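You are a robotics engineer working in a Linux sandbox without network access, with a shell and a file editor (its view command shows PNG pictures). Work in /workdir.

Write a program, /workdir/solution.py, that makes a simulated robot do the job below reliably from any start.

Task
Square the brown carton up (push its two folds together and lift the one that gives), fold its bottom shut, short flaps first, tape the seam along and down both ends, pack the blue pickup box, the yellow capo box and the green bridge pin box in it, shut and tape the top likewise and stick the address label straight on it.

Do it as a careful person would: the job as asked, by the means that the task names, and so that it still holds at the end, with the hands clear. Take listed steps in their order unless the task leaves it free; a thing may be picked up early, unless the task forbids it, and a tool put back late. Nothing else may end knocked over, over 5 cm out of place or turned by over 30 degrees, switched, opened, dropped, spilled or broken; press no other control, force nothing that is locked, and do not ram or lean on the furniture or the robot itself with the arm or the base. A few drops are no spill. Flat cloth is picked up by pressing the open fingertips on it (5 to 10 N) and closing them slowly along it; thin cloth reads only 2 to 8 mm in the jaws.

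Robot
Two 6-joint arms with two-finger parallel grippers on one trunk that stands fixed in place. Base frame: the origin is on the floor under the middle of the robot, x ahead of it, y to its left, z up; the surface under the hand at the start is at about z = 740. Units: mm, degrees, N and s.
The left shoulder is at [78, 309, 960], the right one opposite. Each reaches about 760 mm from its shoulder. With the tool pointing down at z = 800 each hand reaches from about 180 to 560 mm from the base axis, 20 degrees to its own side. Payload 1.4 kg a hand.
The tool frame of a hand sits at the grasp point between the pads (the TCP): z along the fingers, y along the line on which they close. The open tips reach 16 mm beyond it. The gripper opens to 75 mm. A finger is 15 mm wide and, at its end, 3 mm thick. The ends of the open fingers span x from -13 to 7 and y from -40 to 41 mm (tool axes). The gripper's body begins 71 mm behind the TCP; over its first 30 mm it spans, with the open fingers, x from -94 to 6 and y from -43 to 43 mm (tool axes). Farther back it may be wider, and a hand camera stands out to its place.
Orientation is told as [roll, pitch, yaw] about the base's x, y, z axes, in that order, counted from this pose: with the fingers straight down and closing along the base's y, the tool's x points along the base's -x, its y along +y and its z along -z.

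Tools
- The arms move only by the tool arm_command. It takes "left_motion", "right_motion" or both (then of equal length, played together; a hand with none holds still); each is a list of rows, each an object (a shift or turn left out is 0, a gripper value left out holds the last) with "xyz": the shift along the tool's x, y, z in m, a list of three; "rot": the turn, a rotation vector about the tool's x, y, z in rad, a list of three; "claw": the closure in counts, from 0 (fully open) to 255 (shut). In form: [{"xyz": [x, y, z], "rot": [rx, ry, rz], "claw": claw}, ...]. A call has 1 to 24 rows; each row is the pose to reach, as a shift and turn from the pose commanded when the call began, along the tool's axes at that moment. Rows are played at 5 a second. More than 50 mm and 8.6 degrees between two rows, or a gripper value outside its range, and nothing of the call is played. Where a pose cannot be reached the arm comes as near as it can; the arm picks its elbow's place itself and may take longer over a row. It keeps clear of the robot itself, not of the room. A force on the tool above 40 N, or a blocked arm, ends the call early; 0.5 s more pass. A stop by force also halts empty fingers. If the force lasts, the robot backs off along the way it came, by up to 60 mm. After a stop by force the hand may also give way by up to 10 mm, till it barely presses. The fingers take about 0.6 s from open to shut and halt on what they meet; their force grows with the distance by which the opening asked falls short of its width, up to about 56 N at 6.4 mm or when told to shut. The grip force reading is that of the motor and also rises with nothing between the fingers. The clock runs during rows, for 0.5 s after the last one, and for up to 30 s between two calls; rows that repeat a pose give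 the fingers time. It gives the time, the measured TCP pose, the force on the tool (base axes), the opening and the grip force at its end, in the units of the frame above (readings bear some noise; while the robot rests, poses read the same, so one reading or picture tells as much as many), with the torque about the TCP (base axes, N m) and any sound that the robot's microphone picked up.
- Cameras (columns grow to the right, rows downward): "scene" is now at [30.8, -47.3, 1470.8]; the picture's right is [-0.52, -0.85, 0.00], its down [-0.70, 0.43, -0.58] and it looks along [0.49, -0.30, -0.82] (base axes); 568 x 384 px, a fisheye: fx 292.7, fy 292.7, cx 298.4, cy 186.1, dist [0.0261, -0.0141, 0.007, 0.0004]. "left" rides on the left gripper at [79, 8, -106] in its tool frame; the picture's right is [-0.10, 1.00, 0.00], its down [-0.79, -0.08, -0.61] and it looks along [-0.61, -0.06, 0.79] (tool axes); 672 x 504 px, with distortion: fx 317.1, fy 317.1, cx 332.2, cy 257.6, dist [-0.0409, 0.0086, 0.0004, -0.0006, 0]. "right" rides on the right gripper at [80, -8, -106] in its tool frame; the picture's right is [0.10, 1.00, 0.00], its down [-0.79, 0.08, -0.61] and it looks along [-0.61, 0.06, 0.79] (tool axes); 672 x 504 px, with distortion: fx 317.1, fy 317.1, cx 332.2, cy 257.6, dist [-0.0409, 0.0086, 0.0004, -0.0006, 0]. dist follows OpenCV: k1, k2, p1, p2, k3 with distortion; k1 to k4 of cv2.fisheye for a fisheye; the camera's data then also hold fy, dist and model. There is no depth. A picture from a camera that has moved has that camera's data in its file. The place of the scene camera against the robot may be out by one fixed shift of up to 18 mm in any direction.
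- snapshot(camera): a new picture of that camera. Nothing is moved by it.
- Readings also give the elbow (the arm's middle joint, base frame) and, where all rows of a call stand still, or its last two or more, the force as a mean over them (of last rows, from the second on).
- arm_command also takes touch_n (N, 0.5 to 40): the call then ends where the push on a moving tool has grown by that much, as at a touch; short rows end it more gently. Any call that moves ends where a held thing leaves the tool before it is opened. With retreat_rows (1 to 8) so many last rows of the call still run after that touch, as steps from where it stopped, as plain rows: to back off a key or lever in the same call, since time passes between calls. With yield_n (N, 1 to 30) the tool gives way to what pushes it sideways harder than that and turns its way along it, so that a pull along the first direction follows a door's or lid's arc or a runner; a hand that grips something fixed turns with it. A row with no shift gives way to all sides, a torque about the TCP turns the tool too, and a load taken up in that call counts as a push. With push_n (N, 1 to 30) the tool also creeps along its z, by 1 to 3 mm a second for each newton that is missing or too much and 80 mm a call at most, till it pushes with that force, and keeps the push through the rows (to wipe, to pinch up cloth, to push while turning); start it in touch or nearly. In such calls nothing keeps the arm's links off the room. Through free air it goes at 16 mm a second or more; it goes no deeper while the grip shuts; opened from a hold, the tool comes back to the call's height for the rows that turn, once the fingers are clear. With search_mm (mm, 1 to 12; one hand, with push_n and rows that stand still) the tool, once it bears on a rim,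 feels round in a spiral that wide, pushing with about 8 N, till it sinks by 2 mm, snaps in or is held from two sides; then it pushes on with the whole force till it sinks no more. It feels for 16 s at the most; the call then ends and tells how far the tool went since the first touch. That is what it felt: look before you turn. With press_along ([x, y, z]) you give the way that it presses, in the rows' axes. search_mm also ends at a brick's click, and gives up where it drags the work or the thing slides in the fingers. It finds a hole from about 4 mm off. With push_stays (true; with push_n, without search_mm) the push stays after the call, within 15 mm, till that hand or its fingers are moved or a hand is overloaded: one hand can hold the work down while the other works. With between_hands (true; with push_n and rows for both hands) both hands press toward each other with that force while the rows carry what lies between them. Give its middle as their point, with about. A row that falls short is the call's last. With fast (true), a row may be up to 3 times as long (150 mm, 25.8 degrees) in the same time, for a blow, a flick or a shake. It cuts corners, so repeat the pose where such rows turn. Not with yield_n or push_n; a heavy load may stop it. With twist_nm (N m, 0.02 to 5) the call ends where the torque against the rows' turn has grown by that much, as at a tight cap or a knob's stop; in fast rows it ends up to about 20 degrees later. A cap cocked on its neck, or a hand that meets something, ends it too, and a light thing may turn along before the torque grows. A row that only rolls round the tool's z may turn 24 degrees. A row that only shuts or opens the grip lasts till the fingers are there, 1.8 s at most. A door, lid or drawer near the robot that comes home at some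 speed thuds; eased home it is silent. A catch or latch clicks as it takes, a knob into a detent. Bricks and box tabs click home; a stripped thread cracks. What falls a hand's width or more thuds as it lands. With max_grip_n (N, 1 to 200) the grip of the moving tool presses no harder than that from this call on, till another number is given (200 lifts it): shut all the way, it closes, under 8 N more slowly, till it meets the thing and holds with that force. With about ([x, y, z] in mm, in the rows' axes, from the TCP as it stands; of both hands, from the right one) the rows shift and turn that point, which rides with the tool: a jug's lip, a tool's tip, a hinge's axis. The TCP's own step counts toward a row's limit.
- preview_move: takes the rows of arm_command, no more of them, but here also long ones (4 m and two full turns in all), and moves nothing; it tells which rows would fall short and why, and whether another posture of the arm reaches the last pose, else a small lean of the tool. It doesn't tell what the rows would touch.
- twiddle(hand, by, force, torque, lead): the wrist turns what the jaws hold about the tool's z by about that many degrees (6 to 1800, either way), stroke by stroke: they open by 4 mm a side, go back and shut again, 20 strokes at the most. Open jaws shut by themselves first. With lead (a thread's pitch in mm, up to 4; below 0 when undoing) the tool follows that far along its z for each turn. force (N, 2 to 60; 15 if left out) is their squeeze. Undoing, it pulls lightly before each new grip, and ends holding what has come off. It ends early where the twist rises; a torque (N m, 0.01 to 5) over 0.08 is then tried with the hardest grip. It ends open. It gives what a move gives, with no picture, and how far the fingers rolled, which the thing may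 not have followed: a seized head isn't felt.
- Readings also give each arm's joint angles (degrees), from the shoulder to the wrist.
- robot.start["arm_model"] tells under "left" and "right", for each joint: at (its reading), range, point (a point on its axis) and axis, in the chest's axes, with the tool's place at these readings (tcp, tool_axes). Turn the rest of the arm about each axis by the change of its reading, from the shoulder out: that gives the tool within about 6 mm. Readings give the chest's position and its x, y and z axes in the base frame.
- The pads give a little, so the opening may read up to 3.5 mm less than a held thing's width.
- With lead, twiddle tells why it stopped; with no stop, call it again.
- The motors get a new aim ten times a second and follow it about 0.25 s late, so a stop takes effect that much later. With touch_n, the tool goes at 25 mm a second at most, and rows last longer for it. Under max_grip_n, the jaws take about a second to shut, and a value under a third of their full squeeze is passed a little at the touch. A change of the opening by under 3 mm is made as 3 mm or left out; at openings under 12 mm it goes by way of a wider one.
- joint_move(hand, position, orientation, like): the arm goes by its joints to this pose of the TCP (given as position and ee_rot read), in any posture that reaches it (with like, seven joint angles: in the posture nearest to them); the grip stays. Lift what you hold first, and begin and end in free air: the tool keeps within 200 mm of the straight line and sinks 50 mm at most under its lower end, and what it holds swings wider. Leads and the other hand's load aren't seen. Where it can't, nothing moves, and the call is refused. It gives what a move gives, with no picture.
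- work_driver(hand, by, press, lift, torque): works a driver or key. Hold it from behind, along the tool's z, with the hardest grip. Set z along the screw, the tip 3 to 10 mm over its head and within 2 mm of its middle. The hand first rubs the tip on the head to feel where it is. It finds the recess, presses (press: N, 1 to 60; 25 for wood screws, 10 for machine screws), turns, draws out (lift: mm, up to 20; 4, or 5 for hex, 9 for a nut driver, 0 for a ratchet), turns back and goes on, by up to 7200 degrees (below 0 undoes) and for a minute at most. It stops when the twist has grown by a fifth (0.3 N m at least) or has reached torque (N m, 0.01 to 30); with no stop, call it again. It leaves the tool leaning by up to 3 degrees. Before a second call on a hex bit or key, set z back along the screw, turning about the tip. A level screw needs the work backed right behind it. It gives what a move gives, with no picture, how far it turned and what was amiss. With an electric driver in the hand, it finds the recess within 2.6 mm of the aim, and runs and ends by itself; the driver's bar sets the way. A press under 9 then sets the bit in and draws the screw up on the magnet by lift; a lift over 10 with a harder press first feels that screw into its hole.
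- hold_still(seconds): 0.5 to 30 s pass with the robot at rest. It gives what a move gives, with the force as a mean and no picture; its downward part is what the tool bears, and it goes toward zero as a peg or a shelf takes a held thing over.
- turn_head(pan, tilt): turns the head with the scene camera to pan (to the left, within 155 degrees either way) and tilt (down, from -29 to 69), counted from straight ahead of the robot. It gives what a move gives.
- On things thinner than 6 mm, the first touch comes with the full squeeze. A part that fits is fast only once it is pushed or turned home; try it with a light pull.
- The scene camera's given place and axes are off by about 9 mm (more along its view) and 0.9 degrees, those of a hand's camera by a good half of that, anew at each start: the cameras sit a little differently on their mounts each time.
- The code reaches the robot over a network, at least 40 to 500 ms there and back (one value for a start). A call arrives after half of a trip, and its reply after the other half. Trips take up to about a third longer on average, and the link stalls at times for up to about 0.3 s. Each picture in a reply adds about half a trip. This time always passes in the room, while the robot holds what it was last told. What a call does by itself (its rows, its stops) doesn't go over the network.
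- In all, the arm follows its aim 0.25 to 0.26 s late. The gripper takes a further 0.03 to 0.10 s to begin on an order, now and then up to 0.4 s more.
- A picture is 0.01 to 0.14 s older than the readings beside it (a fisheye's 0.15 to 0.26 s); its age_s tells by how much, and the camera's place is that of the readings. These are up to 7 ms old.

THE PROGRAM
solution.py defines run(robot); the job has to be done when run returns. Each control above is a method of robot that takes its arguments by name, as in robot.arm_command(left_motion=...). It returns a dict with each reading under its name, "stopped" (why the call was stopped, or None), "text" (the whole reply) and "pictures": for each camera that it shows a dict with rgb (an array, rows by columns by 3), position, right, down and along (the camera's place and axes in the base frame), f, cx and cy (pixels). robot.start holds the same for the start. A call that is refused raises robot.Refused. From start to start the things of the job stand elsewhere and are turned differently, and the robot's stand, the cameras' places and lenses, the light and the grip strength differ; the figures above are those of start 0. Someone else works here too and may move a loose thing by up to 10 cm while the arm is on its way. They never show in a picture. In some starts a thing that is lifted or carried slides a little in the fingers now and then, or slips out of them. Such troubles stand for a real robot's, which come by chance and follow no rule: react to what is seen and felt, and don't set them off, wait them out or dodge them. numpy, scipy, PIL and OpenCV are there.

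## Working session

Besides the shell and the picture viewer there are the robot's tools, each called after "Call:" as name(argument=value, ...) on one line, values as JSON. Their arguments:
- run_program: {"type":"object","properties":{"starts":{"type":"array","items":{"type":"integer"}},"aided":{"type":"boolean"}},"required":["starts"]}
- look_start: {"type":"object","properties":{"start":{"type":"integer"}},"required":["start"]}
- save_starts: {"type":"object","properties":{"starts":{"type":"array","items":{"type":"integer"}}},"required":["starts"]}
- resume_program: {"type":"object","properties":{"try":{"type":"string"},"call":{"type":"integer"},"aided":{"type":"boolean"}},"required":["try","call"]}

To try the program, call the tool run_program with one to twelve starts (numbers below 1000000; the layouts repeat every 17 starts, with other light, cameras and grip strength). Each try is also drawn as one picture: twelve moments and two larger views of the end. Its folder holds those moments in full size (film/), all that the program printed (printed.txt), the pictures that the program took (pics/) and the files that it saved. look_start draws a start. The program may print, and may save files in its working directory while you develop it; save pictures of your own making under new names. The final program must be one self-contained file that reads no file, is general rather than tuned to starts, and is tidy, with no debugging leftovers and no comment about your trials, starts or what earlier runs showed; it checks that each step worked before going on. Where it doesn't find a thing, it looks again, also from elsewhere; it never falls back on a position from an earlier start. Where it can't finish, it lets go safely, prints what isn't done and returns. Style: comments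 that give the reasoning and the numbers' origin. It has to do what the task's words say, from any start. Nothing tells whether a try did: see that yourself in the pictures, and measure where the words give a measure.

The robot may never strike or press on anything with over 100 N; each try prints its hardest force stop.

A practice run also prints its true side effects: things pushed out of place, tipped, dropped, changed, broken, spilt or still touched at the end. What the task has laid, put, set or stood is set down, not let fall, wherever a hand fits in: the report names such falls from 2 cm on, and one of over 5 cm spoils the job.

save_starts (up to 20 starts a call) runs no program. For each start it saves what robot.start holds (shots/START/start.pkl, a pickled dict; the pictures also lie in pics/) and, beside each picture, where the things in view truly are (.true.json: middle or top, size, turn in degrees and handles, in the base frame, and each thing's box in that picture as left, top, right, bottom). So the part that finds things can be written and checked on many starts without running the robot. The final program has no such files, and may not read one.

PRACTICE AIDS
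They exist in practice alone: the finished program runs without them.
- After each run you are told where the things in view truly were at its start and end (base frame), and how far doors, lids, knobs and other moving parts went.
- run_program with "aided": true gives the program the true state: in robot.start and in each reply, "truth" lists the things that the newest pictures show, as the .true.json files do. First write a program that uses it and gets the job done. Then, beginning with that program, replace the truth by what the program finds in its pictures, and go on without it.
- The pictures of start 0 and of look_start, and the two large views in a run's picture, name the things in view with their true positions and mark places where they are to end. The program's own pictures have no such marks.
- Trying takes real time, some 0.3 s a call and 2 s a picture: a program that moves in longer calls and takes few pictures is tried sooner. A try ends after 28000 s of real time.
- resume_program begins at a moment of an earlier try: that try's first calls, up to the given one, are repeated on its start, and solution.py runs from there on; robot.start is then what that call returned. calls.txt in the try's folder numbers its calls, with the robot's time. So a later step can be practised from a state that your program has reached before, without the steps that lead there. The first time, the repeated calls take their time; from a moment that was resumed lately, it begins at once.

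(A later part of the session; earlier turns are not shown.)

```bash
cd /workdir; cat src/a_core.py src/b_view.py
```

```text
import itertools
import pickle  #dev

import cv2
import numpy as np
from scipy.optimize import least_squares
from scipy.spatial.transform import Rotation

X, Y, Z = np.eye(3)
NONE = np.zeros(3)
TABLE = 740.0


class Trouble(Exception):
    """A step did not come off, and going on would do harm."""


# ---------------------------------------------------------------- geometry

def unit(v):
    return np.asarray(v, float) / np.linalg.norm(v)


def cosd(a):
    return np.cos(np.radians(a))


def sind(a):
    return np.sin(np.radians(a))


def atan2d(y, x):
    return np.degrees(np.arctan2(y, x))


def wrap(a, period=360):
    return (a + period / 2) % period - period / 2


def rot_x(a):
    c, s = cosd(a), sind(a)
    return np.array([[1, 0, 0], [0, c, -s], [0, s, c]])


def rot_y(a):
    c, s = cosd(a), sind(a)
    return np.array([[c, 0, s], [0, 1, 0], [-s, 0, c]])


def rot_z(a):
    c, s = cosd(a), sind(a)
    return np.array([[c, -s, 0], [s, c, 0], [0, 0, 1]])


def turn(vector):
    """The rotation about a vector by its length in degrees."""
    return cv2.Rodrigues(np.radians(np.asarray(vector, float)))[0]


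def turn_of(R):
    return np.degrees(Rotation.from_matrix(R).as_rotvec())


def rpy(roll, pitch, yaw):
    """Tool axes for the robot's roll, pitch and yaw (all 0: fingers down)."""
    return rot_z(yaw) @ rot_y(pitch) @ rot_x(roll) @ np.diag([-1.0, 1.0, -1.0])


def axes(z, x):
    """Axes with this z, and with x as near the given one as can be."""
    z = unit(z)
    x = unit(x - z * (z @ x))
    return np.column_stack([x, np.cross(z, x), z])


def cross_matrix(v):
    return np.cross(np.eye(3), v[..., None, :])


# -------------------------------------------------------------------- arms

# Lengths in mm, from robot.start["arm_model"] and matched to the pose readings.
UPPER_ARM, FOREARM, WRIST_LINK = 264.0, np.array([245.0, 0, 60]), 74.0
WRIST_TO_TCP = np.array([44.0, 0, 166.3])           # in tool axes
TOOL_IN_WRIST = np.array([[0, 0, 1.0], [0, 1, 0], [-1, 0, 0]])
JOINT_LOW = np.array([-148, -88, 2, -88, 2, -118.0])
JOINT_HIGH = np.array([173, 118, 175, 88, 178, 118.0])
# The joints are springs (N m/rad: torque read over lag) with dry friction, which leaves
# each of them short of its aim by this many degrees.
JOINT_SPRING = np.array([80, 80, 80, 10, 10, 10.0])
JOINT_STICK = np.array([0.2, 0.62, 0.56, 0.42, 0.48, 0.36])
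TIP = 16.0          # the fingertips reach so far beyond the TCP
OPEN = 75.0


class Pose:
    """A place of the tool, with what it is to exert there: a force (N) and a moment (N m)."""

    def __init__(self, p, R, force=NONE, moment=NONE):
        self.p, self.R = np.array(p, float), R
        self.force, self.moment = np.array(force, float), np.array(moment, float)

    def shifted(self, by):
        return Pose(self.p + by, self.R, self.force, self.moment)

    def pushing(self, force, at=None):
        """The same place with one more force, which acts at the given point."""
        lever = NONE if at is None else (at - self.p) / 1000
        return Pose(self.p, self.R, self.force + force, self.moment + np.cross(lever, force))

    def toward(self, other, t):
        R = self.R @ turn(t * turn_of(self.R.T @ other.R))
        return Pose(self.p + t * (other.p - self.p), R, self.force + t * (other.force - self.force),
                    self.moment + t * (other.moment - self.moment))

    def apart(self, other):
        return np.linalg.norm(other.p - self.p), np.linalg.norm(turn_of(self.R.T @ other.R))


def tip_at(point, R):
    return Pose(point - TIP * R[:, 2], R)


class Arm:
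    """One arm: its geometry, its errors as calibrated, and what it was last told."""

    def __init__(self, name):
        self.name, self.side = name, 1 if name == "right" else -1
        self.base = np.array([60.0, -300 * self.side, 960])
        self.offset, self.shift = np.zeros(6), np.zeros(3)      # true = read + these
        self.camera = None                  # the hand camera's place and axes in the tool frame
        self.q = self.width = None          # joints and opening as read
        self.told = None                    # the commanded pose, from which the rows count
        self.goal = None                    # where the tool is meant to be, truly
        self.heading, self.trim = np.zeros(6), np.zeros(6)

    def chain(self, q):
        """Points on the six joint axes, the axes, and the tool's pose, for ideal joints."""
        R = rot_z(self.side * q[0])
        points, along = [self.base, self.base + 20 * R[:, 0]], [self.side * Z, R[:, 1]]
        for angle, link in ((q[1], UPPER_ARM * Z), (q[2] - 90, FOREARM), (q[3], WRIST_LINK * X)):
            R = R @ rot_y(angle)
            points.append(points[-1] + R @ link)
            along.append(R[:, 1])
        along[-1] = -self.side * R[:, 2]
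        R = R @ rot_z(-self.side * (q[4] - 90))
        points.append(points[-1])
        along.append(self.side * R[:, 0])
        R = R @ rot_x(self.side * q[5]) @ TOOL_IN_WRIST
        return np.array(points), np.array(along), Pose(points[-1] + R @ WRIST_TO_TCP, R)

    def solve(self, p, R):
        """Ideal joints for a pose, elbow up; far outside the limits where it is out of reach."""
        wrist = p - R @ WRIST_TO_TCP - self.base
        yaw = atan2d(wrist[1], wrist[0])
        M = rot_z(-yaw) @ R @ TOOL_IN_WRIST.T
        swing, dip = np.degrees(np.arcsin(np.clip(M[1, 0], -1, 1))), atan2d(-M[2, 0], M[0, 0])
        M = rot_z(-swing) @ rot_y(-dip) @ M
        out = np.hypot(wrist[0], wrist[1]) - 20 - WRIST_LINK * cosd(dip)
        up = wrist[2] + WRIST_LINK * sind(dip)
        span = np.hypot(out, up)
        cosine = (UPPER_ARM ** 2 + span ** 2 - FOREARM @ FOREARM) / (2 * UPPER_ARM * span)
        if abs(cosine) > 1:
            return JOINT_HIGH + 30 + 100 * (abs(cosine) - 1)
        shoulder = 90 - atan2d(up, out) - np.degrees(np.arccos(cosine))
        forearm = atan2d(FOREARM[2], FOREARM[0]) - atan2d(up - UPPER_ARM * cosd(shoulder),
                                                          out - UPPER_ARM * sind(shoulder))
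        return np.array([self.side * yaw, shoulder, forearm - shoulder + 90, dip - forearm,
                         90 - self.side * swing, self.side * atan2d(M[2, 1], M[1, 1])])

    def pose_at(self, q):
        """The tool's true pose where the joints read q."""
        return self.chain(q + self.offset)[2].shifted(self.shift)

    def joints_for(self, pose):
        """What the joints read when the tool is truly at this pose."""
        return self.solve(pose.p - self.shift, pose.R) - self.offset

    @property
    def pose(self):
        return self.pose_at(self.q)

    def jacobian(self, q):
        points, along, tool = self.chain(q)
        return np.hstack([np.cross(along, (tool.p - points) / 1000), along]).T

    def wind_up(self, pose, q):
        """How far the joints must be told beyond q for their springs to exert the pose's load."""
        if not (pose.force.any() or pose.moment.any()):
            return np.zeros(6)
        return np.degrees(self.jacobian(q).T @ np.r_[pose.force, pose.moment] / JOINT_SPRING)

    def force_at(self, point):
        """The force that the tool exerts at a point, from how far the joints lag behind their command."""
        lag = self.solve(self.told.p, self.told.R) - self.q - JOINT_STICK * self.heading - self.trim
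        per_newton = np.column_stack([self.wind_up(self.pose.pushing(axis, point), self.q) for axis in np.eye(3)])
        return np.linalg.lstsq(per_newton / JOINT_STICK[:, None], lag / JOINT_STICK, rcond=None)[0]

    def room(self, pose):
        """Degrees left to the nearest joint limit, at the pose and at the command for it."""
        q = self.joints_for(pose)
        both = np.array([q, q + self.wind_up(pose, q)])
        return min((both - JOINT_LOW).min(), (JOINT_HIGH - both).min())

    def command_for(self, pose):
        """The pose to command so that the tool comes to this one, with its load and friction."""
        q = self.joints_for(pose)
        step = q - self.joints_for(self.goal)
        self.heading = np.clip(self.heading + step / 0.15, -1, 1)
        self.goal = pose
        q = q + self.wind_up(pose, q) + JOINT_STICK * self.heading + self.trim
        return self.chain(np.clip(q, JOINT_LOW + 0.3, JOINT_HIGH - 0.3))[2]

    def line(self, poses, speed, spin=35.0):
        """Rows from the present goal straight through the poses, at so many mm and degrees a second."""
        rows, last = [], self.goal
        for pose in poses:
            mm, degrees = last.apart(pose)
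            newtons = np.linalg.norm(pose.force - last.force)
            n = int(np.ceil(max(5 * mm / speed, 5 * degrees / spin, newtons / 2.5, 1e-6)))
            rows += [last.toward(pose, (i + 1) / n) for i in range(n)]
            last = pose
        return rows

    def swing(self, first, last, step=38.0, angle=7.0):
        """Rows from one pose to another with all joints turning evenly."""
        a, b = self.joints_for(first), self.joints_for(last)
        probe = [self.pose_at(a + (b - a) * t) for t in np.linspace(0, 1, 9)]
        gaps = np.array([p.apart(q) for p, q in zip(probe, probe[1:])]).max(0)
        n = int(np.ceil(8 * max(gaps[0] / step, gaps[1] / angle, 1e-6)))
        rows = []
        for t in np.arange(1, n + 1) / n:
            at, load = self.pose_at(a + (b - a) * t), first.toward(last, t)
            rows.append(Pose(at.p, at.R, load.force, load.moment))
        return rows


def claw(width):
    return int(np.clip(round(255 * (1 - width / OPEN)), 0, 255))


class Body:
    """The robot, moved in true poses."""

    def __init__(self, robot):
        self.robot = robot
        self.left, self.right = self.arms = Arm("left"), Arm("right")
        self.head = (NONE, np.eye(3))       # the scene camera's error, in its own axes
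        self.take(robot.start)
        self.start_afresh()

    def take(self, reply):
        self.reply = reply
        for arm in self.arms:
            read = Pose(reply[arm.name + "_position"], rpy(*reply[arm.name + "_ee_rot"]))
            arm.q, arm.width = arm.solve(read.p, read.R), reply[arm.name + "_grip_width"]

    def start_afresh(self):
        """At the start and after any stop, both arms count their rows from where they are read."""
        for arm in self.arms:
            arm.told, arm.goal = arm.chain(arm.q)[2], arm.pose
            arm.heading, arm.trim = np.zeros(6), np.zeros(6)

    def play(self, paths, widths=None, **options):
        """Plays a list of poses for each arm, together. Tells whether they ran to their end."""
        count = max(len(path) for path in paths.values())
        for arm, path in paths.items():
            if min(arm.room(pose) for pose in path) < -2:
                DEV.note('dry', 'unreachable', [(i, len(path), p.p, arm.joints_for(p).round()) for i, p in enumerate(path) if arm.room(p) < -2][::3])  #dev
                raise Trouble(f"the {arm.name} arm cannot reach")
        last, rows = {arm: arm.told for arm in paths}, []
        for i in range(count):
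            row = {arm: arm.command_for(path[min(i, len(path) - 1)]) for arm, path in paths.items()}
            gaps = np.array([last[arm].apart(row[arm]) for arm in paths]).max(0)
            n = int(max(gaps[0] / 48, gaps[1] / 8.3)) + 1       # a row may be 50 mm and 8.6 degrees
            rows += [{arm: last[arm].toward(row[arm], (k + 1) / n) for arm in paths} for k in range(n)]
            last = row
        for first in range(0, len(rows), 24):
            motions = {}
            for arm in paths:
                poses, old = [row[arm] for row in rows[first:first + 24]], arm.told
                grip = {"claw": claw(widths[arm])} if widths and arm in widths else {}
                motions[arm.name + "_motion"] = [
                    {"xyz": (old.R.T @ (pose.p - old.p) / 1000).tolist(),
                     "rot": np.radians(turn_of(old.R.T @ pose.R)).tolist(), **grip} for pose in poses]
                arm.told = poses[-1]
            self.take(self.robot.arm_command(**motions, **options))
            DEV.moved(self, paths)  #dev
            if self.reply["stopped"] or "out of reach" in self.reply["text"]:
                self.start_afresh()
                return False
        return True

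    def move(self, goals, speed=150.0, spin=35.0, widths=None, **options):
        """Moves arms in straight lines, each to a pose or through a list of them."""
        paths = {arm: arm.line(goal if isinstance(goal, list) else [goal], speed, spin)
                 for arm, goal in goals.items()}
        return self.play(paths, widths, **options)

    def settle(self, *arms, within=1.2):
        """Takes out what the joints still lack of their goals; for tools that touch nothing."""
        for _ in range(4):
            off = [arm for arm in arms if max(np.array(arm.pose.apart(arm.goal)) * [1, 2]) > within]
            if not off:
                break
            for arm in off:
                error = arm.joints_for(arm.goal) - arm.q
                worth = abs(error) > 0.08
                # A joint that overshot has to cross its whole friction band first.
                arm.trim += worth * error * np.where(error * arm.heading > 0, 1.0, 0.4)
                arm.heading = np.where(worth, np.sign(error), arm.heading)
            self.play({arm: [arm.goal] * 2 for arm in off})

    def grip(self, widths, **options):
        self.play({arm: [arm.goal] * 4 for arm in widths}, widths, **options)

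    def look(self, camera):
        picture = self.robot.snapshot(camera=camera)
        DEV.looked(self, camera, picture)  #dev
        return View(picture["pictures"][camera], self, camera)


# ----------------------------------------------------------------- cameras

def finger_points(width, side):
    """Corners of one finger in the tool frame: a wedge from its thin end to its root."""
    return np.array([[x, side * (width / 2 + y), z]
                     for z, xs, ys in ((TIP, (-8, 7), (0, 3)), (-62, (-80, 7), (0, 33)))
                     for x in xs for y in ys])


PALM = np.array(list(itertools.product((-94, 10), (-48, 48), (-95, -62))), float)


class View:
    """A picture with the true place of its camera."""

    def __init__(self, picture, body, camera):
        self.rgb, self.name, self.body = picture["rgb"], camera, body
        self.K = np.array([[picture["f"], 0, picture["cx"]], [0, picture["fy"], picture["cy"]], [0, 0, 1]])
        self.dist, self.fisheye = np.array(picture["dist"], float), picture["model"] == "fisheye"
        u, _, v = np.linalg.svd(np.column_stack([picture["right"], picture["down"], picture["along"]]))
        self.given = Pose(picture["position"], u @ v)
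        self.arm = {"left": body.left, "right": body.right}.get(camera)
        if self.arm:
            self.q, self.width = self.arm.q, self.arm.width
            if self.arm.camera is None:
                tool = self.arm.chain(self.q)[2]
                self.arm.camera = (tool.R.T @ (self.given.p - tool.p), tool.R.T @ self.given.R)
        self.place()

    def place(self, play=np.zeros(6)):
        """Works out the camera's pose from the calibration; play is this picture's own error."""
        if self.arm:
            carrier, (p, R) = self.arm.pose_at(self.q + play), self.arm.camera
        else:
            carrier, (p, R) = Pose(self.given.p + 3 * play[:3], self.given.R @ turn(play[3:] / 4)), self.body.head
        self.p, self.R = carrier.p + carrier.R @ p, carrier.R @ R

    def rays(self, pixels):
        """Unit directions of pixels, in the camera's axes."""
        undistort = cv2.fisheye.undistortPoints if self.fisheye else cv2.undistortPoints
        flat = undistort(np.array(pixels, float).reshape(-1, 1, 2), self.K, self.dist)[:, 0]
        rays = np.column_stack([flat, np.ones(len(flat))])
        return rays / np.linalg.norm(rays, axis=1, keepdims=True)

    def lens(self, v):
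        """Pixels of points given in the camera's axes."""
        k = self.dist
        if self.fisheye:
            r = np.hypot(v[..., 0], v[..., 1]) + 1e-9
            a = np.arctan2(r, v[..., 2])
            s = a * (1 + k[0] * a ** 2 + k[1] * a ** 4 + k[2] * a ** 6 + k[3] * a ** 8) / r
            x, y = v[..., 0] * s, v[..., 1] * s
        else:
            depth = np.maximum(v[..., 2], 0.3 * np.linalg.norm(v, axis=-1))
            a, b = v[..., 0] / depth, v[..., 1] / depth
            r = a * a + b * b
            s = 1 + k[0] * r + k[1] * r ** 2 + k[4] * r ** 3
            x = a * s + 2 * k[2] * a * b + k[3] * (r + 2 * a * a)
            y = b * s + k[2] * (r + 2 * b * b) + 2 * k[3] * a * b
        return np.stack([self.K[0, 0] * x + self.K[0, 2], self.K[1, 1] * y + self.K[1, 2]], -1)

    def pixels(self, points):
        return self.lens((points - self.p) @ self.R)

    def clear(self):
        """Mask of the pixels that the camera's own hand leaves free."""
        mask = np.full(self.rgb.shape[:2], 255, np.uint8)
        if self.arm:
            p, R = self.arm.camera
            for part in (PALM, finger_points(self.width, 1), finger_points(self.width, -1)):
                hull = cv2.convexHull(self.lens((part - p) @ R).astype(np.int32))
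                cv2.fillConvexPoly(mask, hull, 0)
            mask = cv2.erode(mask, np.ones((21, 21), np.uint8))
        return mask


# ------------------------------------------------------------- calibration
# The hands are up to 6 degrees and 2 cm from where they are read. Nearly all of that is fixed for
# a start: a zero error in each joint, a shift of each arm, and the seats of the cameras. These are
# the values that make the same spots of the room agree in pictures from many postures.

def common_spots(views):
    """Spots seen in three or more pictures: each sighting's picture, spot and ray."""
    sift, found = cv2.SIFT_create(2500, contrastThreshold=0.015, enable_precise_upscale=True), []
    for view in views:
        keys, marks = sift.detectAndCompute(cv2.cvtColor(view.rgb, cv2.COLOR_RGB2GRAY), view.clear())
        pixels = np.round([key.pt for key in keys], 2)
        found.append((pixels, view.rays(pixels), np.sqrt(marks / marks.sum(1, keepdims=True))))
    parent = {}

    def root(a):
        while parent.setdefault(a, a) != a:
            a = parent[a]
        return a

    for i, j in itertools.combinations(range(len(views)), 2):
        (pix_a, ray_a, mark_a), (pix_b, ray_b, mark_b) = found[i], found[j]
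        if not (views[i].arm or views[j].arm):
            continue
        alike = mark_a @ mark_b.T
        a, b = np.arange(len(alike)), alike.argmax(1)
        best, mutual = alike[a, b], alike.argmax(0)[b] == a
        alike[a, b] = 0
        normal = np.cross(ray_a @ views[i].R.T, views[j].p - views[i].p)
        miss = abs((normal * (ray_b[b] @ views[j].R.T)).sum(1)) / np.linalg.norm(normal, axis=1)
        # Lowe's ratio of 0.8, and rays that meet within what the uncalibrated arms allow.
        keep = mutual & (1 - best < 0.64 * (1 - alike.max(1))) & (miss < 0.25)
        a, b = a[keep], b[keep]
        if len(a) < 15:
            continue
        agree = cv2.findEssentialMat(ray_a[a, :2] / ray_a[a, 2:], ray_b[b, :2] / ray_b[b, 2:], np.eye(3),
                                     cv2.RANSAC, 0.995, 1.2 / 317, maxIters=300)[1]
        if agree is not None and agree.sum() >= 15:
            for m, n in zip(a[agree[:, 0] > 0], b[agree[:, 0] > 0]):
                parent[root((i, *pix_a[m]))] = root((j, *pix_b[n]))
    groups = {}
    for sighting in parent:
        groups.setdefault(root(sighting), []).append(sighting)
    groups = [g for g in groups.values() if len({s[0] for s in g}) == len(g) >= 3]
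    if len(groups) < 100:
        raise Trouble("the cameras see too little to calibrate the arms")
    picture = np.array([s[0] for g in groups for s in g])
    spot = np.array([k for k, g in enumerate(groups) for _ in g])
    rays = np.array([views[s[0]].rays(s[1:])[0] for g in groups for s in g])
    return picture, spot, rays


def calibrate(body, views):
    """Bundle adjustment of the arms' and cameras' errors. Returns the spots and their miss in pixels."""
    picture, spot, rays = common_spots(views)
    n, m = len(views), spot.max() + 1
    seats = [arm.camera for arm in body.arms]
    # Expected sizes: joint zeros, arm shift, camera seat (mm, degrees); scene camera; play per picture.
    spread = np.r_[[.4, .4, .4, 3, 3, 3, 10, 10, 10, 3, 3, 3, .35, .35, .35] * 2,
                   [9, 9, 9, .6, .6, .6], [.1, .1, .1, .2, .2, .2] * n]

    def cameras(x):
        for arm, (p, R), e in zip(body.arms, seats, x[:30].reshape(2, 15)):
            arm.offset, arm.shift, arm.camera = e[:6], e[6:9], (p + e[9:12], R @ turn(e[12:]))
        body.head = (x[30:33], turn(x[33:36]))
        for view, play in zip(views, x[36:].reshape(n, 6)):
            view.place(play)
        return np.array([view.p for view in views]), np.array([view.R for view in views])

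    def total(index, size, values):
        out = np.zeros((size,) + values.shape[1:])
        np.add.at(out, index, values)
        return out

    x = np.zeros(len(spread))
    P, R = cameras(x)
    across = np.stack([np.cross(rays, Y), np.cross(rays, np.cross(rays, Y))], 1)
    across *= 317 / np.linalg.norm(across, axis=2, keepdims=True)       # a miss then counts in pixels
    way = np.einsum("nij,nj->ni", R[picture], rays)
    guess = P[picture] + way * np.clip((TABLE + 40 - P[picture, 2]) / np.minimum(way[:, 2], -.1), 100, 900)[:, None]
    off_ray = 1.01 * np.eye(3) - way[:, :, None] * way[:, None]
    spots = np.linalg.solve(total(spot, m, off_ray), total(spot, m, off_ray @ guess[..., None]))[..., 0]
    for scale in (30, 20, 10, 5, 3, 2, 1, 1, .7, .7, .7, .7):           # ever less is forgiven
        chain = np.zeros((n, 6, len(x)))
        for k in range(42):     # the pictures' own errors don't interact, so six trials serve them all
            step = np.zeros(len(x))
            step[k if k < 36 else slice(k, None, 6)] = 1e-2
            P2, R2 = cameras(x + step)
            rate = np.hstack([P2 - P, np.radians(turn_of(R2 @ R.transpose(0, 2, 1)))]) / 1e-2
            chain[np.arange(n), :, k if k < 36 else k + 6 * np.arange(n)] = rate
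        chain = chain.reshape(6 * n, -1)
        v = spots[spot] - P[picture]
        far = np.linalg.norm(v, axis=1)[:, None, None]
        world = across @ R[picture].transpose(0, 2, 1)
        miss = world @ v[..., None] / far
        by_spot = (world - miss * v[:, None] / far) / far
        by_camera = np.concatenate([-by_spot, by_spot @ cross_matrix(v)], 2)
        weight = 2 / (scale ** 2 + (miss ** 2).sum(1, keepdims=True))
        spot_t, camera_t = (weight * by_spot).transpose(0, 2, 1), (weight * by_camera).transpose(0, 2, 1)
        inverse = np.linalg.inv(total(spot, m, spot_t @ by_spot) + 1e-5 * np.eye(3))
        pull = total(spot, m, spot_t @ miss)
        link = np.zeros((n, 6, m, 3))
        link[picture, :, spot] = camera_t @ by_spot
        linked = np.einsum("cpi,pij->cpj", link.reshape(6 * n, m, 3), inverse).reshape(6 * n, -1)
        link = link.reshape(6 * n, -1)
        normal = -linked @ link.T           # the spots are eliminated (Schur complement)
        for i, block in enumerate(total(picture, n, camera_t @ by_camera)):
            normal[6 * i:6 * i + 6, 6 * i:6 * i + 6] += block
        slope = total(picture, n, camera_t @ miss).ravel() - linked @ pull.ravel()
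        step = -np.linalg.solve(chain.T @ normal @ chain + np.diag(spread ** -2), chain.T @ slope + x / spread ** 2)
        x = x + step
        spots = spots - (inverse @ (pull + (link.T @ chain @ step).reshape(m, 3, 1)))[..., 0]
        P, R = cameras(x)
    DEV.note('calib', x[:36].round(2).tolist(), 'play', x[36:].reshape(n, 6).std(0).round(2), m, np.bincount(picture))  #dev
    return spots, np.median(np.linalg.norm(miss, axis=1))


def aimed(eye, target, roll, arm):
    """The pose at which a hand camera at the eye has the target just clear of the fingertips."""
    R = axes(np.subtract(target, eye), -Z) @ rot_z(roll) @ rot_y(20)
    return Pose(eye - R @ [80, -8 * arm.side, -106], R)


# Eye, target and roll of the pictures for the calibration: all at least 20 cm above the table, toward
# the printed things on it, with the wrists turned every way.
SURVEY = {
    "left": [((230, 330, 1090), (560, 200, 740), 45), ((200, 200, 1000), (600, 60, 760), -10),
             ((250, 250, 1130), (560, 0, 760), -60), ((300, 200, 1060), (520, -150, 760), -20),
             ((300, 100, 1080), (440, 100, 740), -35), ((230, 30, 1080), (560, 20, 740), 25),
             ((260, 100, 1110), (540, -120, 760), 40), ((200, 30, 1020), (620, -120, 780), 75),
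             ((220, 120, 980), (640, -100, 800), 10)],
    "right": [((230, -480, 1080), (560, -400, 740), -45), ((200, -330, 1000), (600, -220, 780), 10),
              ((240, -380, 1100), (560, -180, 760), 55), ((300, -280, 1060), (520, 60, 760), 20),
              ((290, -100, 1080), (460, 60, 740), 35), ((220, -80, 1060), (560, -140, 760), -25),
              ((260, -180, 1110), (540, 20, 760), -40), ((200, -100, 1020), (620, -60, 780), -75),
              ((220, -200, 980), (640, -80, 800), -10)]}
```

```bash
cd /workdir; cat src/c_plan.py src/d_carton.py src/d_gun.py
```

```text
# ------------------------------------------------------ keeping clear of things

class Block:
    """A box-shaped piece of the room."""

    def __init__(self, centre, R, size):
        self.p, self.R, self.half = np.array(centre, float), R, np.array(size, float) / 2

    def at(self, x=0.0, y=0.0, z=0.0):
        return self.p + self.R @ [x, y, z]


ROOM = [Block([600, 0, TABLE - 200], np.eye(3), [2000, 3000, 400]),     # the table's plane
        Block([20, 0, 875], np.eye(3), [170, 700, 70]),                 # the beam that bears the arms
        Block([0, 0, 1000], np.eye(3), [150, 170, 1000])]               # the trunk and the head's mast


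def hand_shape(width):
    """Balls (x, y, z, radius) in the tool frame that stand for the fingers, palm, motor and camera."""
    balls = []
    for side in (1, -1):
        end, root = finger_points(width, side).reshape(2, 4, 3)
        for t in (0, 0.15, 0.33, 0.55, 0.78, 1):
            corners = end + t * (root - end)
            balls += [[*p, 0] for p in corners]
            if t > 0.3:
                balls += [[*(corners[0] + corners[2]) / 2, 0], [*(corners[1] + corners[3]) / 2, 0]]
    balls += [[x, y, -82, 14] for x in (-82, -44, -6) for y in (-33, 0, 33)]
    balls += [[-44, 0, z, 34] for z in (-115, -140)] + [[5, 0, -140, 10], [30, 0, -132, 10], [55, 0, -124, 10], [84, 0, -116, 20]]
    return np.array(balls, float)


class Shape:
    """An arm with its hand at one opening and what it carries (balls in the tool frame)."""

    def __init__(self, arm, width, load=None):
        self.arm, self.balls = arm, hand_shape(width)
        # The fingertips may touch; farther back, more room is wanted, up to 12 mm.
        self.want = np.clip(0.2 * (TIP - self.balls[:, 2]) - 3, -3, 12)
        if load is not None:
            self.balls, self.want = np.vstack([self.balls, load]), np.r_[self.want, np.zeros(len(load))]

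    def spheres(self, pose):
        """Middles, radii and wanted room of the balls of the hand, its load, the wrist and the forearm."""
        joints, along, _ = self.arm.chain(self.arm.joints_for(pose))
        elbow, wrist, swivel = joints[2:5] + self.arm.shift
        back = -self.arm.side * along[4]        # the side on which the swivel's motor stands out
        reach = unit(wrist - elbow)
        tube = turn(np.degrees(np.arctan2(FOREARM[2], FOREARM[0])) * along[3]) @ reach
        limb = [[*swivel, 36], [*swivel + 45 * back, 36], [*swivel + 72 * back, 38], [*wrist, 40],
                [*(wrist + swivel) / 2 + 25 * back, 36], [*elbow, 44]]
        limb += [[*wrist - mm * tube, 34] for mm in (45, 90, 135, 180, 225)]
        limb = np.array(limb)
        return (np.vstack([pose.p + self.balls[:, :3] @ pose.R.T, limb[:, :3]]), np.r_[self.balls[:, 3], limb[:, 3]],
                np.r_[self.want, [12] * len(limb)])


class Obstacles:
    """Blocks to keep clear of, and the other arm: its shape, followed by one or more poses."""

    def __init__(self, blocks, other=None):
        blocks = ROOM + list(blocks)
        self.p, self.R, self.half = (np.array([getattr(b, k) for b in blocks]) for k in ("p", "R", "half"))
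        self.other = other and [np.concatenate(part) for part in zip(*map(other[0].spheres, other[1:]))]

    def spare(self, shape, pose):
        """Millimetres of room beyond what is wanted, where it is least."""
        points, radii, want = shape.spheres(pose)
        out = abs((points - self.p[:, None]) @ self.R) - self.half[:, None]
        gap = (np.linalg.norm(np.maximum(out, 0), axis=2) + np.minimum(out.max(2), 0)).min(0)
        if self.other:
            between = np.linalg.norm(points[:, None] - self.other[0], axis=2) - self.other[1]
            gap = np.minimum(gap, between.min(1) - 5)
        return (gap - radii - want).min()


def ease(shape, stations, at_least=-np.inf):
    """How well an arm does at (pose, obstacles) stations: below 0 it can't, and 1 is ample."""
    worst = min(1.0, min(shape.arm.room(pose) for pose, _ in stations) / 12)
    for pose, obstacles in stations:
        if worst <= at_least:
            break
        # Since the fingertips touch, 3 mm to spare is the most that a working pose can have.
        worst = min(worst, obstacles.spare(shape, pose) / 6 + 0.6)
    return worst


def best_of(options, what):
    """Of (cost, shape, stations, answer) options, the answer whose ease less its cost is greatest."""
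    score, best, its_ease = -np.inf, None, -np.inf
    for cost, shape, stations, answer in sorted(options, key=lambda option: option[0]):
        if 1 - cost <= score:
            break
        found = ease(shape, stations, score + cost)
        if found - cost > score:
            score, best, its_ease = found - cost, answer, found
            DEV.best = shape, stations, answer  #dev
    DEV.chose(what, its_ease, score)  #dev
    if its_ease < -0.5:
        raise Trouble(f"no way to {what}")
    return best


def route(shape, obstacles, first, last):
    """Rows for a free way between two poses: the shortest clear one over up to two stops."""
    arm, chance = shape.arm, np.random.default_rng(0)
    a, b = arm.joints_for(first), arm.joints_for(last)
    ends = [min(obstacles.spare(shape, pose), 14) - 1 for pose in (first, last)]

    def stop(end, t, wide):
        """A posture near one end, or on the way, and higher up."""
        pose = arm.pose_at(a + t * (b - a)) if end is None else end
        lift = chance.uniform(0, 1.5) * Z - chance.uniform(0, 1) * pose.R[:, 2] + chance.normal(0, 0.3, 3)
        q = arm.joints_for(pose.shifted(wide * lift))
        if (q > JOINT_HIGH + 25).all():
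            q = arm.joints_for(pose) + chance.normal(0, 12, 6) - [0, 15, 0, 15, 0, 0]
        return np.clip(q + chance.normal(0, wide / 25, 6), JOINT_LOW + 8, JOINT_HIGH - 8)

    ways = [[a, b]]
    for wide in np.repeat([50, 90, 140, 200], 25):
        ways += [[a, stop(None, chance.uniform(0.2, 0.8), wide), b], [a, stop(first, 0, wide), stop(last, 1, wide), b]]
    ways.sort(key=lambda way: np.linalg.norm(np.diff(way, axis=0) * [2, 2, 2, 1, 1, 0.5], axis=1).sum())
    best = (-np.inf, None)
    for way in ways:
        poses = [first] + [Pose(at.p, at.R, last.force, last.moment) for at in map(arm.pose_at, way[1:-1])] + [last]
        rows, worst = [row for p, q in zip(poses, poses[1:]) for row in arm.swing(p, q)], 0.0
        for row in rows[len(rows) // 2:] + rows[:len(rows) // 2]:
            # Near its ends a way can't have more room than they have.
            want = min(14, *(end + (0.15 - min(end, 0) / 60) * np.linalg.norm(row.p - pose.p)
                             for end, pose in zip(ends, (first, last))))
            worst = min(worst, obstacles.spare(shape, row) - want)
            if worst <= best[0]:
                break
        if worst > best[0]:
            best = (worst, rows)
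        if worst == 0:
            break
    DEV.note('route', arm.name, round(best[0], 1), len(best[1]), np.round(ends), [round(obstacles.spare(shape, r)) for r in best[1]] if min(ends) < -6 else '')  #dev
    if best[0] < -22:
        raise Trouble(f"no free way for the {arm.name} arm")
    return best[1]


# ------------------------------------------------------------------ the carton

CARD = 3.5
LONG, WIDE, TALL = 220.0, 150.0, 101.5      # inside; the folds hinge at the inner faces
FLAP = 74.7


class Carton:
    """The carton in its own axes: x along its length to the right, y from its bottom to its top.

    Its origin is the middle of the front wall's inner face, and z points from there into it.
    square is the angle of the folds: 0 when flat, 90 when squared up.
    """
    SIDES = ("front", "right", "back", "left")

    def __init__(self, p, R, square, flaps=None):
        self.p, self.R, self.square = np.array(p, float), R, square
        self.flaps = dict(flaps or {(side, end): 0.0 for side in self.SIDES for end in (-1, 1)})

    def at(self, x=0.0, y=0.0, z=0.0):
        return self.p + self.R @ [x, y, z]

    @property
    def middle(self):
        return self.at(x=WIDE / 2 * cosd(self.square), z=WIDE / 2 * sind(self.square))

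    def moved(self, middle, R):
        return Carton(middle - R @ self.R.T @ (self.middle - self.p), R, self.square, self.flaps)

    def folded(self, square, fixed="front"):
        """The carton with its folds at another angle, and one long wall where it was."""
        shift = self.wall(fixed).p - Carton(self.p, self.R, square).wall(fixed).p
        return Carton(self.p + shift, self.R, square, self.flaps)

    def bent(self, flaps):
        return Carton(self.p, self.R, self.square, {**self.flaps, **flaps})

    @property
    def upper_end(self):
        return 1 if self.R[2, 1] > 0 else -1

    @property
    def near_side(self):
        return "front" if self.R[0, 2] > 0 else "back"

    @property
    def far_side(self):
        return "back" if self.R[0, 2] > 0 else "front"

    def wall(self, side):
        """A wall as a block: x along it, y to the top, z inward."""
        c, s = WIDE * cosd(self.square), WIDE * sind(self.square)
        x, z, angle, length = {"front": (0, 0, 0, LONG), "back": (c, s, 180, LONG),
                               "right": (c / 2 + LONG / 2, s / 2, self.square, WIDE),
                               "left": (c / 2 - LONG / 2, s / 2, self.square + 180, WIDE)}[side]
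        R = self.R @ rot_y(-angle)
        return Block(self.at(x=x, z=z) - CARD / 2 * R[:, 2], R, [length, TALL, CARD])

    def flap(self, side, end, angle=None):
        """A flap (end -1: at the bottom, 1: at the top) as a block in the axes of its wall."""
        wall = self.wall(side)
        R = wall.R @ rot_x(end * (self.flaps[side, end] if angle is None else angle))
        hinge = wall.at(y=end * (TALL / 2 - (0 if side in ("front", "back") else CARD)))    # short ones lie deeper
        return Block(hinge + end * FLAP / 2 * R[:, 1], R, [2 * wall.half[0] - 2 * CARD, FLAP, CARD])

    def blocks(self, without=()):
        return [self.wall(side) for side in self.SIDES] + [self.flap(*key) for key in self.flaps if key not in without]

    @property
    def lowest(self):
        return min(block.p[2] - abs(block.R[2]) @ block.half for block in self.blocks())

    def set_down(self, middle, R):
        """The carton standing on the table with these axes, its middle over the given point."""
        carton = self.moved(middle, R)
        return carton.moved(middle + (TABLE - carton.lowest) * Z, R)

    def way_to(self, goal, steps):
        """The carton as it turns and shifts evenly to the goal, always on the table."""
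        poses = (Pose(self.middle, self.R).toward(Pose(goal.middle, goal.R), t) for t in np.linspace(0, 1, steps + 1))
        return [self.set_down(pose.p, pose.R) for pose in poses]


# ---------------------------------------------------------------- the tape gun
# Its axes: the origin in the middle of the roller, x from the handle toward the head, y toward the
# blade, z along the roller to the open side, which is up where it lies.

ROLLER = 12.0
ROLL, ROLL_RADIUS = np.array([-102.5, 60.3, 0]), 52.5
HANDLE = np.array([-211.0, 32, -5])
GUN_WEIGHT, GUN_MIDDLE = 4.2, np.array([-120.0, 45, 0])
GUN_BALLS = np.array([[*ROLL[:2] + 28 * np.array([cosd(a), sind(a)]), 0, 28] for a in range(0, 360, 45)] +
                     [[-x, 32, 0, 15] for x in (160, 190, 250, 285)] + [[-45, 22, z, 14] for z in (-16, 14)] +
                     [[0, 0, z, 9] for z in (-18, 16)])


def gun_in_tool(slant):
    """The gun's pose in the frame of the tool that holds it, the camera toward its head."""
    R = (rot_z(180) @ rpy(0, slant, 0)).T
    return Pose(-R @ HANDLE, R)


def wielding(held, roller, R):
    """The tool's pose, bearing the gun's weight, for a pose of the gun."""
    tool = R @ held.R.T
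    return Pose(roller - tool @ held.p, tool).pushing(GUN_WEIGHT * Z, roller + R @ GUN_MIDDLE)


def gun_axes(way, lean):
    """The gun upright on its way, the blade behind, the handle leaning ahead."""
    x, y = -sind(lean) * way - cosd(lean) * Z, -cosd(lean) * way + sind(lean) * Z
    return np.column_stack([x, y, np.cross(x, y)])


def on_seam(carton, s):
    """The roller's middle, and the way that it presses, s mm along the tape from the middle of the seam."""
    way = carton.R[:, 0] * np.sign(carton.R[1, 0])
    flat, arc = LONG / 2 + CARD, np.pi / 2 * ROLLER
    bend = np.sign(s) * np.clip(90 * (abs(s) - flat) / arc, 0, 90)
    out = cosd(bend) * Z + sind(bend) * way
    return carton.middle + np.clip(s, -flat, flat) * way + (TALL / 2 + CARD / 2 - max(0, abs(s) - flat - arc)) * Z + ROLLER * out, -out
```

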